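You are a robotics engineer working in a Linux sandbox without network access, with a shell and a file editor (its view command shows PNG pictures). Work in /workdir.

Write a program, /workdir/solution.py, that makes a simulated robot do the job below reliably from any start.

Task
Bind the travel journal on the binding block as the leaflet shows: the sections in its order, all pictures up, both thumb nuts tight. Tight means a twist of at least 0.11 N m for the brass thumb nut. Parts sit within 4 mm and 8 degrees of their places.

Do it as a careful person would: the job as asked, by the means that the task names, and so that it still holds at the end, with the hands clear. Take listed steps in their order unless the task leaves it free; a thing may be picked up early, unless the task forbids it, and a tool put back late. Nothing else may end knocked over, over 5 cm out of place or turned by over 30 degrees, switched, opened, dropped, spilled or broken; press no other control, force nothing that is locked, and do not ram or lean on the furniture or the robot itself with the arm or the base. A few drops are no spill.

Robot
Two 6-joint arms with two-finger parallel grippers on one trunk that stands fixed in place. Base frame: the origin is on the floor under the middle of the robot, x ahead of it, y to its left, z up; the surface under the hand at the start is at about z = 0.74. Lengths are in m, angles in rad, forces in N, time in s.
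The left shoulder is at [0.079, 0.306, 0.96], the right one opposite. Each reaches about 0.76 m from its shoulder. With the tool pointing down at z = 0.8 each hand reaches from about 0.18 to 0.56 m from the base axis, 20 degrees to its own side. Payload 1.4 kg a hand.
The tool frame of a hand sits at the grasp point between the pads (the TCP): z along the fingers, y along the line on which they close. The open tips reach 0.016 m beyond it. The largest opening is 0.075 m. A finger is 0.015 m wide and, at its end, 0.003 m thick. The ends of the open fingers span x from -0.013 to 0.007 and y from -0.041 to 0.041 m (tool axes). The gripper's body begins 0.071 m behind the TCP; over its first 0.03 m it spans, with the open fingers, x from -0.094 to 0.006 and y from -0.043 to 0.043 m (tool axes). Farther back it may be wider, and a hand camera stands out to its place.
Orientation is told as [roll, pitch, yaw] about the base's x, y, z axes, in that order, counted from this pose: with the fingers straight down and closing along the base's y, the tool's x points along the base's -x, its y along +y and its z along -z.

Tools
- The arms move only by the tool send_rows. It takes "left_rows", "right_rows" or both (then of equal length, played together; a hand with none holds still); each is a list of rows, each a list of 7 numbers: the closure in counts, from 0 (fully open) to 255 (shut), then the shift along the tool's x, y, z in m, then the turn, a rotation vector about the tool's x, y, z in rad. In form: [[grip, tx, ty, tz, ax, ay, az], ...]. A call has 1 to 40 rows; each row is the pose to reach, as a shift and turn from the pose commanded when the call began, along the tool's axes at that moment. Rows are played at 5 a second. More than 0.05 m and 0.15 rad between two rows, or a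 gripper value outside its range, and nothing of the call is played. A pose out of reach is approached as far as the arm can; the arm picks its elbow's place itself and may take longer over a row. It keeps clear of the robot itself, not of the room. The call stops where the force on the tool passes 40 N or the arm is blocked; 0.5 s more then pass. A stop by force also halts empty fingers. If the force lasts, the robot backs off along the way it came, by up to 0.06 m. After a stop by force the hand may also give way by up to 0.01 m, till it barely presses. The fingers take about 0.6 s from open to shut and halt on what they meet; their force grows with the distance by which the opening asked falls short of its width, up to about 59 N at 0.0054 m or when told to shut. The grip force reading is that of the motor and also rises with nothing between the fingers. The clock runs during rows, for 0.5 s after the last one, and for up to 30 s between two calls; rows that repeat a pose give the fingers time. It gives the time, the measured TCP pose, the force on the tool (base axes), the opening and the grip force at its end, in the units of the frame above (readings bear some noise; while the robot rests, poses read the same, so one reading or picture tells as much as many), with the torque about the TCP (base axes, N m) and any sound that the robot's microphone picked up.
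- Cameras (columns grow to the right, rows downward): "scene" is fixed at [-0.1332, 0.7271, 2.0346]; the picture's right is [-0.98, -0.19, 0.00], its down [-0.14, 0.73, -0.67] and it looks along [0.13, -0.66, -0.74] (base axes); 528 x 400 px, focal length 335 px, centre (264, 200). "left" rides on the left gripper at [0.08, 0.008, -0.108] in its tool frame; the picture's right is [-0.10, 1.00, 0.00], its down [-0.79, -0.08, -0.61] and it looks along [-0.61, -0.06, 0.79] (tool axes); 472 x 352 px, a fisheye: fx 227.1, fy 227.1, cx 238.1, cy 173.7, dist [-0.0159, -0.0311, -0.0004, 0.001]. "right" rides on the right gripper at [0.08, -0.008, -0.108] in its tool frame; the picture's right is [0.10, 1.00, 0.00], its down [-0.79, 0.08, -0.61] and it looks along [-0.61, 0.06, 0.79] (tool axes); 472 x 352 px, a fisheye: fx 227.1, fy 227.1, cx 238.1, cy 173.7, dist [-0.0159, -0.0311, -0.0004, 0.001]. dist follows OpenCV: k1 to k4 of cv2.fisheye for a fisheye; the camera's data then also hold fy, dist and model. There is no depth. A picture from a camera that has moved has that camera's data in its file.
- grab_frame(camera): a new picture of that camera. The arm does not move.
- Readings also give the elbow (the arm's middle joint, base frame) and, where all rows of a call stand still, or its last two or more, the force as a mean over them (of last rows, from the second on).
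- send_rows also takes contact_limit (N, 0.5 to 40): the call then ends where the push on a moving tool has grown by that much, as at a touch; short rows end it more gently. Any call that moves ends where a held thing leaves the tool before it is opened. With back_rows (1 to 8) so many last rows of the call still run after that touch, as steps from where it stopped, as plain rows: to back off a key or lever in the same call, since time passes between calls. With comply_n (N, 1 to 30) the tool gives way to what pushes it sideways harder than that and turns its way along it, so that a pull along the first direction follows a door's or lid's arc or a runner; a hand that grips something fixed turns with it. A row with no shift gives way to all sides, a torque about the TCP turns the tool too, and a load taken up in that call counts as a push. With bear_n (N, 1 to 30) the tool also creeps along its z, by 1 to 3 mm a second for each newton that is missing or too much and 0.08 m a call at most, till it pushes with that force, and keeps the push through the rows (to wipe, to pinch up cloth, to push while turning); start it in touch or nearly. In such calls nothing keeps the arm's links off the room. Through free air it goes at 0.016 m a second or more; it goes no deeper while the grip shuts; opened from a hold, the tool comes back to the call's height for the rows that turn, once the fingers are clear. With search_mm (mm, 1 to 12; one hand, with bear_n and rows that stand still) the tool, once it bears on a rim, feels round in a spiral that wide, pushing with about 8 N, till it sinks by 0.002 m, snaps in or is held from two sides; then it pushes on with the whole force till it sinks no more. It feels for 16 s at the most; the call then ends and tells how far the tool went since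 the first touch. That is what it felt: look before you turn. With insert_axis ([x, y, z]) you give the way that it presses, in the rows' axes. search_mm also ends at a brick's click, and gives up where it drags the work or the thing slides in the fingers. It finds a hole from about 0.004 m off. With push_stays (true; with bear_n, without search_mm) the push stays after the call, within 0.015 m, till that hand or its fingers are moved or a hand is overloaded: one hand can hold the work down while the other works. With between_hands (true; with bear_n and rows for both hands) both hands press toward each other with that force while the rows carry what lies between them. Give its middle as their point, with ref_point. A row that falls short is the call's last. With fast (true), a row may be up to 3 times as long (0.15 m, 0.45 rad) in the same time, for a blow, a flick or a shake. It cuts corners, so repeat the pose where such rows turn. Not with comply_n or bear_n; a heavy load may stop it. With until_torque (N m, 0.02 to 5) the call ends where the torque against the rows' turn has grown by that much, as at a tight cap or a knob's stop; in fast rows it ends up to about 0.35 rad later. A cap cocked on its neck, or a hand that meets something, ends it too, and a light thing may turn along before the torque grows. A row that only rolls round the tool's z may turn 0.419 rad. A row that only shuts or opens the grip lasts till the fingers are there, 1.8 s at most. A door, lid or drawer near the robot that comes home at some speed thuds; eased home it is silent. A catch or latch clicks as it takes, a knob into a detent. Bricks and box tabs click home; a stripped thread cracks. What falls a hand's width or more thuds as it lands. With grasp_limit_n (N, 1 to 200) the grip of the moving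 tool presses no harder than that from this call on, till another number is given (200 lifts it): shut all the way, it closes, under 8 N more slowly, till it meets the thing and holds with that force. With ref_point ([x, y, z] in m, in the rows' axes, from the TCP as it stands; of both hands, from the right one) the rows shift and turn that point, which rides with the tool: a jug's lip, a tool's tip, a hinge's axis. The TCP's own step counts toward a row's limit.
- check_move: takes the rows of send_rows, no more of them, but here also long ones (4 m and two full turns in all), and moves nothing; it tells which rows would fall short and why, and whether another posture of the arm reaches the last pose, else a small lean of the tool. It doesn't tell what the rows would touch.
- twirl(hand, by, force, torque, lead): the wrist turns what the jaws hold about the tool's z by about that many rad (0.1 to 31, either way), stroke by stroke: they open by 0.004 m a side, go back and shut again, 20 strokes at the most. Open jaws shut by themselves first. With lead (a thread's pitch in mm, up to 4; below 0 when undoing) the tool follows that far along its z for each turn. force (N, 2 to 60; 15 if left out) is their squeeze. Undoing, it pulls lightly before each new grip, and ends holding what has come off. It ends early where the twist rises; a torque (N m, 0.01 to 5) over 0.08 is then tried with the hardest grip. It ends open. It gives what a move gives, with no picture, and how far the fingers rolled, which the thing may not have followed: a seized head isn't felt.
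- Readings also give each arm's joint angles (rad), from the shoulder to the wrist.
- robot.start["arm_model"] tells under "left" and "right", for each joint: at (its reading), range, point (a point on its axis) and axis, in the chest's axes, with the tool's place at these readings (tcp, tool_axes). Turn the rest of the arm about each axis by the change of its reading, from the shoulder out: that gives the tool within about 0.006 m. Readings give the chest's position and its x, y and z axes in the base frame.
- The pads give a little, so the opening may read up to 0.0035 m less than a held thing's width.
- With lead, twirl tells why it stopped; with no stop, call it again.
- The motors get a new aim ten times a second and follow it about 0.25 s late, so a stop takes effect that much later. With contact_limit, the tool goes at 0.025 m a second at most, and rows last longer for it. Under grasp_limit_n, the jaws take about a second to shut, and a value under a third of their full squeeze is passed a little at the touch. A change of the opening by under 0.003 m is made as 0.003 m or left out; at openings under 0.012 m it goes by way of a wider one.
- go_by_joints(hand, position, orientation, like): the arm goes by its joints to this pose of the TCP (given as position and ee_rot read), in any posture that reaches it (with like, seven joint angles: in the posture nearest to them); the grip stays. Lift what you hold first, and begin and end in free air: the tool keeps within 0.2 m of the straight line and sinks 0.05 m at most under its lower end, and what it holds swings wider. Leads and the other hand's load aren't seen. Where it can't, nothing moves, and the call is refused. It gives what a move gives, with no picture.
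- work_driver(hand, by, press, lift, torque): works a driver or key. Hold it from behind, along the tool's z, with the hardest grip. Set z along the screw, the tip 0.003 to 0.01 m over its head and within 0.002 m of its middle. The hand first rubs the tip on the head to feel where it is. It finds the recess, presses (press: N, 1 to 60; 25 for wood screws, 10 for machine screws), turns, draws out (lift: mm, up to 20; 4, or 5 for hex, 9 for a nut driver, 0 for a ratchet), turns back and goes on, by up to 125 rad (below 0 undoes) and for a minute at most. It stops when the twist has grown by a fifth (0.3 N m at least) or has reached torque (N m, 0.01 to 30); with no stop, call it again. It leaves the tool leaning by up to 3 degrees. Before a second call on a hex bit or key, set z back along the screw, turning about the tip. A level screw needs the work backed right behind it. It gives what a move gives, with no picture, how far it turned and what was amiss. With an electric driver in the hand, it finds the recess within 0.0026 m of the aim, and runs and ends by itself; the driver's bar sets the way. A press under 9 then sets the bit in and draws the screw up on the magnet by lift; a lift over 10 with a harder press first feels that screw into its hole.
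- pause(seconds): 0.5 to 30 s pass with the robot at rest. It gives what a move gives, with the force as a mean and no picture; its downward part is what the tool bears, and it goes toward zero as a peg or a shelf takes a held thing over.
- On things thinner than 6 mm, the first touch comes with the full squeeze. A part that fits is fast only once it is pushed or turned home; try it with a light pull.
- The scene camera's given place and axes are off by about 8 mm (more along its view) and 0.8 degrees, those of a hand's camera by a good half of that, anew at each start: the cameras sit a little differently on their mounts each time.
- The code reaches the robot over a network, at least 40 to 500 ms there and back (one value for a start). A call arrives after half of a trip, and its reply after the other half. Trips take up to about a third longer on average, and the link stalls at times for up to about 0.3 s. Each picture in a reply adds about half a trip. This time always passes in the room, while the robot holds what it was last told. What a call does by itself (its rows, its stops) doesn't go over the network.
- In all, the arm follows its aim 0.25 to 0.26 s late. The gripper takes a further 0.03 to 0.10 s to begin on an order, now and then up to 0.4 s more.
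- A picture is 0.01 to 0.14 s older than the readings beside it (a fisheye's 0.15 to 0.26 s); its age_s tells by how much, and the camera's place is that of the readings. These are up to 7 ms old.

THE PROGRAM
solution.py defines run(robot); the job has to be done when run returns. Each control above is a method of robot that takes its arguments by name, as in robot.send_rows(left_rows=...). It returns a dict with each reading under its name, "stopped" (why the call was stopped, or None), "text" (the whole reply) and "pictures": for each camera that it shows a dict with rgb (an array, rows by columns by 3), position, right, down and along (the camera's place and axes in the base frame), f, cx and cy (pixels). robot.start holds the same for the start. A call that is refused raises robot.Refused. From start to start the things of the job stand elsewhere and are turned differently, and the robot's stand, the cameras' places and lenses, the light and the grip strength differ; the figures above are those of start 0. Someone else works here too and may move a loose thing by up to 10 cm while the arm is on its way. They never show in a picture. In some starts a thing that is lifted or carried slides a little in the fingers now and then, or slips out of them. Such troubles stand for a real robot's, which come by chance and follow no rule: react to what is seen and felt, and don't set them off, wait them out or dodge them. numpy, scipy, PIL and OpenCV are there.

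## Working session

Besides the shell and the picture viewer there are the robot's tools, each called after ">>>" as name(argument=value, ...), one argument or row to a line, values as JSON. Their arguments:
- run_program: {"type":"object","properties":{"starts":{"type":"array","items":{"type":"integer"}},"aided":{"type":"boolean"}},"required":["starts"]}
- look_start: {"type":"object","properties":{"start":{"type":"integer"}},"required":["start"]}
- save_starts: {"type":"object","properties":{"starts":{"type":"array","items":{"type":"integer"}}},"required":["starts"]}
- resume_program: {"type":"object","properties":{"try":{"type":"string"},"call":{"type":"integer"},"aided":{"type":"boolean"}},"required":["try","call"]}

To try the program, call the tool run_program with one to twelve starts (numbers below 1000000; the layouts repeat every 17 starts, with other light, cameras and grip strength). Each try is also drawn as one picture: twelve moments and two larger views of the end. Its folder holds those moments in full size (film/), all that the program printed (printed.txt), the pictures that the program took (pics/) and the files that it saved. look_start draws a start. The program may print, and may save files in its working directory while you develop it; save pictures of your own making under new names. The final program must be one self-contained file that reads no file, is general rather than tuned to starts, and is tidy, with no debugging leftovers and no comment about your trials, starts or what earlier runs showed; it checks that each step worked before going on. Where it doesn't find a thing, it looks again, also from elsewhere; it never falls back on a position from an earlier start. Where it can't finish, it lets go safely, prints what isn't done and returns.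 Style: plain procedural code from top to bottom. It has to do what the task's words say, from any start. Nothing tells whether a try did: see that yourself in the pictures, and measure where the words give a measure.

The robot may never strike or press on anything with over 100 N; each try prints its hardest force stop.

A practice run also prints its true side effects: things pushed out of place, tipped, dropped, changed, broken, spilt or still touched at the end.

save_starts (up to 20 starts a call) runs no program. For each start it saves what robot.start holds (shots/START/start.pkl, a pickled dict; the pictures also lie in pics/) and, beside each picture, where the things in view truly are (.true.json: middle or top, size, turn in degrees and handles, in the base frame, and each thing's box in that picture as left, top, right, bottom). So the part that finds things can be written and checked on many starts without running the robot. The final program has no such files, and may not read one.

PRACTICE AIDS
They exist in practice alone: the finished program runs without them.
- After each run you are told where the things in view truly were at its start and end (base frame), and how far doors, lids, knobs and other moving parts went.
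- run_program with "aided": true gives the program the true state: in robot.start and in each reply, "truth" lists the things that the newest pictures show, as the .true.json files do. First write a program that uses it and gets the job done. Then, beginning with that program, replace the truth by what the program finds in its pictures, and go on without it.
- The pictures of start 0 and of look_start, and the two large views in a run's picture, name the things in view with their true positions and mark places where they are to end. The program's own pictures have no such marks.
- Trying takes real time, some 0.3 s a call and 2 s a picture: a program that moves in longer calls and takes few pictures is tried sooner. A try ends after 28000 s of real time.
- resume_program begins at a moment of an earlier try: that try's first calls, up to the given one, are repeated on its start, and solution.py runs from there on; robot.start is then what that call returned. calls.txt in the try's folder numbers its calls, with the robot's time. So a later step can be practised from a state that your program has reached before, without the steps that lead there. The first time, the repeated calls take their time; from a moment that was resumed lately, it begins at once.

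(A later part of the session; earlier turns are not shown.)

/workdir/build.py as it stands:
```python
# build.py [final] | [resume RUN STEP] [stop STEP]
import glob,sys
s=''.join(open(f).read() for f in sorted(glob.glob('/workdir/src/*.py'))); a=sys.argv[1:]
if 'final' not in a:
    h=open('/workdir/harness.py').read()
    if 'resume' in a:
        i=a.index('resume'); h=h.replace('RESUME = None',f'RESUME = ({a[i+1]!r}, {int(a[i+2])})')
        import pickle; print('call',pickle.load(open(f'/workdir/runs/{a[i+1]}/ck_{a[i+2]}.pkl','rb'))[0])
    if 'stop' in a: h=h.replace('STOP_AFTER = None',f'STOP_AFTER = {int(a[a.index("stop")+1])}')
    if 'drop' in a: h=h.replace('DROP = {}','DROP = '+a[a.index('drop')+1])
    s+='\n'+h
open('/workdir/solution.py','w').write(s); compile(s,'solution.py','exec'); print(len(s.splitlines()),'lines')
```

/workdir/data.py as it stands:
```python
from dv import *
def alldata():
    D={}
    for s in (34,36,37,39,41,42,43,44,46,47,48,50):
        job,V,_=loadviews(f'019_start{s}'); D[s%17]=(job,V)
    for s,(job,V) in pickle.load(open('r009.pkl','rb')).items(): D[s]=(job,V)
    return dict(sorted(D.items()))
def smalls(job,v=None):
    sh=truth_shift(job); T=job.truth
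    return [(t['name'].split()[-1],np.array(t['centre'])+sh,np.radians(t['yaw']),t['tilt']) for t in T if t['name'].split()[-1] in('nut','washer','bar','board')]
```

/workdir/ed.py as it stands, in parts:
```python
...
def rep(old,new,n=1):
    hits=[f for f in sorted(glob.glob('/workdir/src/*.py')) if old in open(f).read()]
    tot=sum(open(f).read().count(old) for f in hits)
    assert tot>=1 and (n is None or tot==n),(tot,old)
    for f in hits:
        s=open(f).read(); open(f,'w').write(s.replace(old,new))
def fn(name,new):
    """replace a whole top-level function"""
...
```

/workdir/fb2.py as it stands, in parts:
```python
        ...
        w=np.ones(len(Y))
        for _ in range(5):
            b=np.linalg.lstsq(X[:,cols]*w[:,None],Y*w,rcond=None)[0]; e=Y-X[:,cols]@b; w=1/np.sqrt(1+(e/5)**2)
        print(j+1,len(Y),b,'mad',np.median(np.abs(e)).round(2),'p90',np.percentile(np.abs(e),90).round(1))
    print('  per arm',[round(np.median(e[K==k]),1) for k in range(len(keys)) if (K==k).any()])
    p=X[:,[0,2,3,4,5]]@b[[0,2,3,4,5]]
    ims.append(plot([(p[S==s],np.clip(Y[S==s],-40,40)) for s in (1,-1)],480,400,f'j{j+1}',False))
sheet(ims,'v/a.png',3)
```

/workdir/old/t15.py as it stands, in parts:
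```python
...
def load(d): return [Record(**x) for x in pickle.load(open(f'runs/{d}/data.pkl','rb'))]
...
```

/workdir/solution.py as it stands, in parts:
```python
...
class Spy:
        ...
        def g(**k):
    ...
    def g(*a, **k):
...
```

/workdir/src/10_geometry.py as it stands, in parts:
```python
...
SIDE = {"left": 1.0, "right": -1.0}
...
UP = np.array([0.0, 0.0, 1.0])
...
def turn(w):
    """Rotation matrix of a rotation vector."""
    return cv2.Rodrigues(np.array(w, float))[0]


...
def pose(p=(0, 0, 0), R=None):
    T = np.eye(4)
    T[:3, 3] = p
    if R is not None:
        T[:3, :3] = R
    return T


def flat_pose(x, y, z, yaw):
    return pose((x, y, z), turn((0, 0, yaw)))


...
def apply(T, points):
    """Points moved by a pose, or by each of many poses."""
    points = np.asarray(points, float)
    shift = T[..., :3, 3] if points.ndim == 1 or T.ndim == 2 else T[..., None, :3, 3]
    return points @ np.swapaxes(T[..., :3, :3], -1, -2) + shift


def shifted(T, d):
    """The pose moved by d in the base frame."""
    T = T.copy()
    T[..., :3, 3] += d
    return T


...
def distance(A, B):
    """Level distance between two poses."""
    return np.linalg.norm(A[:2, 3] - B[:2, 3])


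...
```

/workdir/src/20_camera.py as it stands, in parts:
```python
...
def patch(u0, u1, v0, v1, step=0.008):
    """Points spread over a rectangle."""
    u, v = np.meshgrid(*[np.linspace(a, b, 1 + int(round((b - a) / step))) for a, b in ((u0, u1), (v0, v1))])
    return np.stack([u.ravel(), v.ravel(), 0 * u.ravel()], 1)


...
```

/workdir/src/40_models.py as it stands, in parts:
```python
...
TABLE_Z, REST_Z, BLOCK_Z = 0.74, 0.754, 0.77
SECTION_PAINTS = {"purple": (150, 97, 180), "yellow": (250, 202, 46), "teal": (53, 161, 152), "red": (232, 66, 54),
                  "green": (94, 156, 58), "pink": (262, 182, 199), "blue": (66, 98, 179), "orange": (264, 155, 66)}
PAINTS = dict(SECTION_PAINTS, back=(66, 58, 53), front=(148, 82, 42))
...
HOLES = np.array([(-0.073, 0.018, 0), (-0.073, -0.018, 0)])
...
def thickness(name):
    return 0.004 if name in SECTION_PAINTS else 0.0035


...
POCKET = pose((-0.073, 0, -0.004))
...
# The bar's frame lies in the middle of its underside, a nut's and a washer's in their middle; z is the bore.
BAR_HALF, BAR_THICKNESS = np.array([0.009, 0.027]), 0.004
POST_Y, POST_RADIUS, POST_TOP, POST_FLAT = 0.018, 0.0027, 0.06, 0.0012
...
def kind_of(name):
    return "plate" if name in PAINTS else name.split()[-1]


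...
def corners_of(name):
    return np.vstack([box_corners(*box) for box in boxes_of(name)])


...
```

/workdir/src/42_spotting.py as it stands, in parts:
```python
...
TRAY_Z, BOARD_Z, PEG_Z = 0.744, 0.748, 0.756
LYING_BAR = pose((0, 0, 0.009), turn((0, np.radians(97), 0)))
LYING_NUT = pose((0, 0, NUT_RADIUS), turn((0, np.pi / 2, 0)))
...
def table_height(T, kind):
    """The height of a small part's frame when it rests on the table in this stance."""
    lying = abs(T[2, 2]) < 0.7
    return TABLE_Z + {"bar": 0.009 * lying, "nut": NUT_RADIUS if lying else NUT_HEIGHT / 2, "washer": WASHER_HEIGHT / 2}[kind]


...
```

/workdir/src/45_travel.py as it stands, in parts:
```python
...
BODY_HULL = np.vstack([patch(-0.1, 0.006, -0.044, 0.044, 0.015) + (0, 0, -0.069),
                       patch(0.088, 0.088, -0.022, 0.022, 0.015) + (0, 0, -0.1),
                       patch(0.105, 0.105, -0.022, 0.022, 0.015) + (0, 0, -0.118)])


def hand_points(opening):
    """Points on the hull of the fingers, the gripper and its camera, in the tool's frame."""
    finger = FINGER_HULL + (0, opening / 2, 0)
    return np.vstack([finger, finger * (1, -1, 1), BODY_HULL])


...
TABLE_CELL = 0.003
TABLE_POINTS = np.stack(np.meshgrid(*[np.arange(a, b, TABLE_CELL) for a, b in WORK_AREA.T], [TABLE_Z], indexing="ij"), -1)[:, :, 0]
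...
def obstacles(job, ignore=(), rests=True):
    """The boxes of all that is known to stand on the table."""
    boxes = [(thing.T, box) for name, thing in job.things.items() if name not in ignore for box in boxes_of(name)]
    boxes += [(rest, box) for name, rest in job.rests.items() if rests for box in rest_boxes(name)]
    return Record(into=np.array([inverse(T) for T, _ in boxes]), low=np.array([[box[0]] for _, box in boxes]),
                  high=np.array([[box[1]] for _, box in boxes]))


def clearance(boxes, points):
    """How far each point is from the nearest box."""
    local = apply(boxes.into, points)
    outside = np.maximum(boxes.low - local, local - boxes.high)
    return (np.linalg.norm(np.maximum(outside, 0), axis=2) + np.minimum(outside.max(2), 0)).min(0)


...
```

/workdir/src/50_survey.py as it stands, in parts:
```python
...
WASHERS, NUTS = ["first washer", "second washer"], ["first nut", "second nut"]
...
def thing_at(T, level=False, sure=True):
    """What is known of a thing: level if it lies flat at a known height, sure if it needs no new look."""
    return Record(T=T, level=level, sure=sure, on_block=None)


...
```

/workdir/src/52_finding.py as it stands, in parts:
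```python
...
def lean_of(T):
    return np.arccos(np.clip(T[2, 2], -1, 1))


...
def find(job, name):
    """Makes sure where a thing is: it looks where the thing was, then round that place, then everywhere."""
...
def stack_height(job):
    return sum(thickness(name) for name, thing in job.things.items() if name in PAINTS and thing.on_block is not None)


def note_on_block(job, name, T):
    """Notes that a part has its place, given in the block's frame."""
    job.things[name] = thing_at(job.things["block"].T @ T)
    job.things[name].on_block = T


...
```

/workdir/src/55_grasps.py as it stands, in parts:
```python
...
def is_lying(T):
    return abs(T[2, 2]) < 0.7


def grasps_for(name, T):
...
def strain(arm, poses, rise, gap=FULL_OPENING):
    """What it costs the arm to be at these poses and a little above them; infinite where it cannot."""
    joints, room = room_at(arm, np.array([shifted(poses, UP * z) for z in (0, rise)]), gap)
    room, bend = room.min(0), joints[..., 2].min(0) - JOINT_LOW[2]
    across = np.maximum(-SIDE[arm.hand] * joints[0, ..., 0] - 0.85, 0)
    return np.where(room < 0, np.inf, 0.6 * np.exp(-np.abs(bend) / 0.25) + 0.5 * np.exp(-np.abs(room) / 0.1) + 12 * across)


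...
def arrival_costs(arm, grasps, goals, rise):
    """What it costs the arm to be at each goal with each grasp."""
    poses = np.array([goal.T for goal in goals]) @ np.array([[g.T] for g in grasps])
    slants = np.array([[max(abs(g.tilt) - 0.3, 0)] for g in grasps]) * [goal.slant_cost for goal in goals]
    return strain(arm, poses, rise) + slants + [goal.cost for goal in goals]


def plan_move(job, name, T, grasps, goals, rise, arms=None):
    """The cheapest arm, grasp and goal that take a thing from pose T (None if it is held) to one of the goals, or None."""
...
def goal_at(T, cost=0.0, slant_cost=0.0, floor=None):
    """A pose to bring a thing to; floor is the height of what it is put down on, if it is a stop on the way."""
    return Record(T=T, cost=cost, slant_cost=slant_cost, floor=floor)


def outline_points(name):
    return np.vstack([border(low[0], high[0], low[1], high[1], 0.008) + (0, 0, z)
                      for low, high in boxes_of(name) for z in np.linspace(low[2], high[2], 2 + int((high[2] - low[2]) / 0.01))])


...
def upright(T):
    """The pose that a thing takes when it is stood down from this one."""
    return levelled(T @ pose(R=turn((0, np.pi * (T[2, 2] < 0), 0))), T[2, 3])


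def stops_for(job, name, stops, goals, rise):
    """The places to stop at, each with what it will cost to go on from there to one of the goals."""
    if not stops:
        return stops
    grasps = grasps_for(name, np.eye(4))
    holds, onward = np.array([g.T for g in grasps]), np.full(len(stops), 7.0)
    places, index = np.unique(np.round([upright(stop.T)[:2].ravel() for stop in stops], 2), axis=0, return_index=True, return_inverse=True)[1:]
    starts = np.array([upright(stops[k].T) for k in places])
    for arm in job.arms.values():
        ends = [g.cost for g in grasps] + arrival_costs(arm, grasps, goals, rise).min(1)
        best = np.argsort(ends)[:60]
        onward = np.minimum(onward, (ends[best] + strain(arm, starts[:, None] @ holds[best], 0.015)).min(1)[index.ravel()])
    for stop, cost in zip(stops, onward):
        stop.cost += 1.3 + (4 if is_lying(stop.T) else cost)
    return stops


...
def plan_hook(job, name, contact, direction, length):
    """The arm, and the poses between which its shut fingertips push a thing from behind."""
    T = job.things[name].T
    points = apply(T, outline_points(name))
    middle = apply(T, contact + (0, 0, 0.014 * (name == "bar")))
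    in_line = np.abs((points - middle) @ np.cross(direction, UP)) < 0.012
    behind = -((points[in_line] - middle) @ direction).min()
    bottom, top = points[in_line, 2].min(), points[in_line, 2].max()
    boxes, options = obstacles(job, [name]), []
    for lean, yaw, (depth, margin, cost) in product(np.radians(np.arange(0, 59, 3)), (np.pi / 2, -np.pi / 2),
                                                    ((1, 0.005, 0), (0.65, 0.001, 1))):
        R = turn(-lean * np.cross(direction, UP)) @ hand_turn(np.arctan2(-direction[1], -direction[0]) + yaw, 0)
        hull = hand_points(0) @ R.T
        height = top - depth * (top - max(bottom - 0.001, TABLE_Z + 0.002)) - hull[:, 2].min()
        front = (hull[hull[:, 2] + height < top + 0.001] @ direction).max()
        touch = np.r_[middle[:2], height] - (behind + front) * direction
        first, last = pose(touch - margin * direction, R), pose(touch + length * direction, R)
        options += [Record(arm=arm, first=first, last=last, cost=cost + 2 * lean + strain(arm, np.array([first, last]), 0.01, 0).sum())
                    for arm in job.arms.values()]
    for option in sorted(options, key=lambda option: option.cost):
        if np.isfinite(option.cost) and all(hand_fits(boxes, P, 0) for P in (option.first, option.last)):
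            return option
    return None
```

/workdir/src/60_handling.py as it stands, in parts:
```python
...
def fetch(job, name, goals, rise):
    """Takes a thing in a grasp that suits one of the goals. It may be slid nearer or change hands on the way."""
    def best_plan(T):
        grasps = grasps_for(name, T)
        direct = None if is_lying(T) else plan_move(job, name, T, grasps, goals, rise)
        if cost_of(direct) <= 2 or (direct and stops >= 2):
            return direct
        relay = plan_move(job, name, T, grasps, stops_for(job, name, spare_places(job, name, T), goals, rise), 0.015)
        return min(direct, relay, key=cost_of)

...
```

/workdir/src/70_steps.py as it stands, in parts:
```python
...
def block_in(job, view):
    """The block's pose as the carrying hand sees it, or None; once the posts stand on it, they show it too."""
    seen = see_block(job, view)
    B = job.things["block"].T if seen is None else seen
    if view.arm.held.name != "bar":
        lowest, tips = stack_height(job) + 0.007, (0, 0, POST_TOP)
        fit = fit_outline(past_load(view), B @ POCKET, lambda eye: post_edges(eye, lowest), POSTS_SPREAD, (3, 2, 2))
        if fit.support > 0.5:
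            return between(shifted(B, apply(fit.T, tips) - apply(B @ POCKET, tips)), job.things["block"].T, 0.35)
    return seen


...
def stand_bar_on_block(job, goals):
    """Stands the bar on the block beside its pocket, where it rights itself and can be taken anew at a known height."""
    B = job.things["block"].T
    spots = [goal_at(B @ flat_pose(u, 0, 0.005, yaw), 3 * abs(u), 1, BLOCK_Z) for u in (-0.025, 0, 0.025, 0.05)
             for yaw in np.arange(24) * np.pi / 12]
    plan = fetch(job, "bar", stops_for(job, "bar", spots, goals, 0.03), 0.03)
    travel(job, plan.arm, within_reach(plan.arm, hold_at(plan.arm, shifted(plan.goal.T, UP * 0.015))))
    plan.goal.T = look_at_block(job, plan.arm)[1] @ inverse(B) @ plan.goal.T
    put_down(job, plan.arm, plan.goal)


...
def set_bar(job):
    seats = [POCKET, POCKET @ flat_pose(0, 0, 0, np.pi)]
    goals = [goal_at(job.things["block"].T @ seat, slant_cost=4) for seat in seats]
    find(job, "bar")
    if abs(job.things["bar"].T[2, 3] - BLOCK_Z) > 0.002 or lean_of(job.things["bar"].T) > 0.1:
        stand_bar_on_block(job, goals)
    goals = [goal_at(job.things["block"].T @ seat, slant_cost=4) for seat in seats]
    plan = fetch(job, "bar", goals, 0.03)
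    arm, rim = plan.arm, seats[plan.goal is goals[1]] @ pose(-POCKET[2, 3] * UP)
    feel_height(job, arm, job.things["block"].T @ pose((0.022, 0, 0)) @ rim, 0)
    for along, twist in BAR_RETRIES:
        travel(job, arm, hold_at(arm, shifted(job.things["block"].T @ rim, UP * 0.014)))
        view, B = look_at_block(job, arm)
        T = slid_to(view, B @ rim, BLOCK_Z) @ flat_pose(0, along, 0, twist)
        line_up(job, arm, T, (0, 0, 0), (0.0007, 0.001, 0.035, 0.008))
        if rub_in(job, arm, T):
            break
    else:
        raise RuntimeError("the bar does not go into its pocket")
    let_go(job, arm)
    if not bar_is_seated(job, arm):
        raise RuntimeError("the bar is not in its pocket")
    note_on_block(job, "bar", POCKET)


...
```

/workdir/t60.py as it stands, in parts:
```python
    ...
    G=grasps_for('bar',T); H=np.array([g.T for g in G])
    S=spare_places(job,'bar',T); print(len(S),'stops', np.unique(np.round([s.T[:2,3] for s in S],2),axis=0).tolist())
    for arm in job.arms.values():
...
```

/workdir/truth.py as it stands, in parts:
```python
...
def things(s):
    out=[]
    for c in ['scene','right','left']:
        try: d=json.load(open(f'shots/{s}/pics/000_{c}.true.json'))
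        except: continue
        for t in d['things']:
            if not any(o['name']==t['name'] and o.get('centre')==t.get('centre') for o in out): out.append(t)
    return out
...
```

```bash
cd /workdir && cat ed.py && cat > e1.py <<'E'
from ed import *
rep('''    across = np.maximum(-SIDE[arm.hand] * joints[0, ..., 0] - 0.85, 0)
    return np.where(room < 0, np.inf,''','''    across = np.maximum(-SIDE[arm.hand] * joints[0, ..., 0] - 0.85, 0)
    grounded = (poses[..., 2, :3] @ BODY_HULL[::7].T).min(-1) + poses[..., 2, 3] < TABLE_Z + 0.008
    return np.where((room < 0) | grounded, np.inf,''')
fn('spare_places','''def places_at(name, T, points):
    """Goals at which a small part is put down on these points. One that lies may be stood down leaning, or laid anew."""
    leans, goals = [(0, 0)], []
    if is_lying(T):
        leans = [(lean + flip, 3 * abs(lean)) for lean in (0, -0.15, 0.15, -0.3, 0.3) for flip in ((0,) if name == "bar" else (0, np.pi))]
        leans += [(side * lean_of(LYING_BAR if name == "bar" else LYING_NUT), 4) for side in (1, -1)]
    for (lean, cost), yaw in product(leans, np.arange(24) * np.pi / 12):
        stance = pose(R=turn((0, 0, yaw)) @ turn((0, lean, 0)))
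        foot = np.r_[BAR_CENTRE * (name == "bar") * stance[:2, 2], apply(stance, corners_of(name))[:, 2].min() - 0.005]
        goals += [goal_at(shifted(stance, point - foot), cost + np.hypot(point[0] - 0.35, point[1]), floor=point[2]) for point in points]
    return goals


def spare_places(job, name, T):
    """Goals where a thing can be put down to be taken anew; those between the arms come first."""
    boxes = obstacles(job, [name], rests=False)
    empty = [rest for rest in job.rests.values() if clearance(boxes, apply(rest, patch(-0.085, 0.085, -0.028, 0.028, 0.014) + 0.002 * UP)).min() > 0.005]
    if name in PAINTS:
        return [goal_at(rest @ flat_pose(0, 0, thickness(name) + 0.001, yaw), floor=REST_Z) for rest in empty for yaw in (0, np.pi)]
    size = 0.05 if name == "bar" else 0.03
    room = cv2.distanceTransform(np.pad(job.bare > 0, 1).astype(np.uint8), cv2.DIST_L2, 5)[1:-1, 1:-1] * TABLE_CELL
    points = TABLE_POINTS[::4, ::4][(room > size)[::4, ::4]]
    points = list(points[clearance(obstacles(job, [name]), points) > size]) + [rest[:3, 3] + (TRAY_Z - REST_Z) * UP for rest in empty]
    chosen = [apply(job.things["block"].T, (0.02, 0, 0))] if name == "bar" else []
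    for point in sorted(points, key=lambda p: np.hypot(p[0] - 0.35, p[1]))[:600]:
        if point[0] > 0.24 and all(np.linalg.norm(point - other) > 0.05 for other in chosen):
            chosen.append(point)
    return places_at(name, T, chosen[:14])
''')
rep('''BAR_HALF, BAR_THICKNESS = np.array([0.009, 0.027]), 0.004''','''BAR_HALF, BAR_THICKNESS, BAR_CENTRE = np.array([0.009, 0.027]), 0.004, 0.014''')
rep('''contact + (0, 0, 0.014 * (name == "bar"))''','''contact + (0, 0, BAR_CENTRE * (name == "bar"))''')
rep('''        direct = None if is_lying(T) else plan_move(job, name, T, grasps, goals, rise)''','''        direct = None if is_lying(T) and not goals[0].floor else plan_move(job, name, T, grasps, goals, rise)''')
rep('''    spots = [goal_at(B @ flat_pose(u, 0, 0.005, yaw), 3 * abs(u), 1, BLOCK_Z) for u in (-0.025, 0, 0.025, 0.05)
             for yaw in np.arange(24) * np.pi / 12]
''','''    spots = places_at("bar", job.things["bar"].T, apply(B, np.outer((-0.025, 0, 0.025, 0.05), (1, 0, 0))))
    for spot in spots:
        spot.cost += 3 * distance(spot.T, B) - np.hypot(spot.T[0, 3] - 0.35, spot.T[1, 3])
        spot.slant_cost = 0 if is_lying(job.things["bar"].T) else 1
''')
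E
sed -n '/^def distance/,/^$/p' src/10_geometry.py
```

```text
import glob
def rep(old,new,n=1):
    hits=[f for f in sorted(glob.glob('/workdir/src/*.py')) if old in open(f).read()]
    tot=sum(open(f).read().count(old) for f in hits)
    assert tot>=1 and (n is None or tot==n),(tot,old)
    for f in hits:
        s=open(f).read(); open(f,'w').write(s.replace(old,new))
def fn(name,new):
    """replace a whole top-level function"""
    import re
    for f in sorted(glob.glob('/workdir/src/*.py')):
        s=open(f).read(); m=re.search(r'^def %s\(.*?(?=\n\n\n|\n*\Z)'%name,s,re.S|re.M)
        if m:
            t=s[:m.start()]+new.strip('\n')+s[m.end():] if new else s[:m.start()].rstrip('\n')+s[m.end():]
            open(f,'w').write(t); return
    raise KeyError(name)
def distance(A, B):
    """Level distance between two poses."""
    return np.linalg.norm(A[:2, 3] - B[:2, 3])
```

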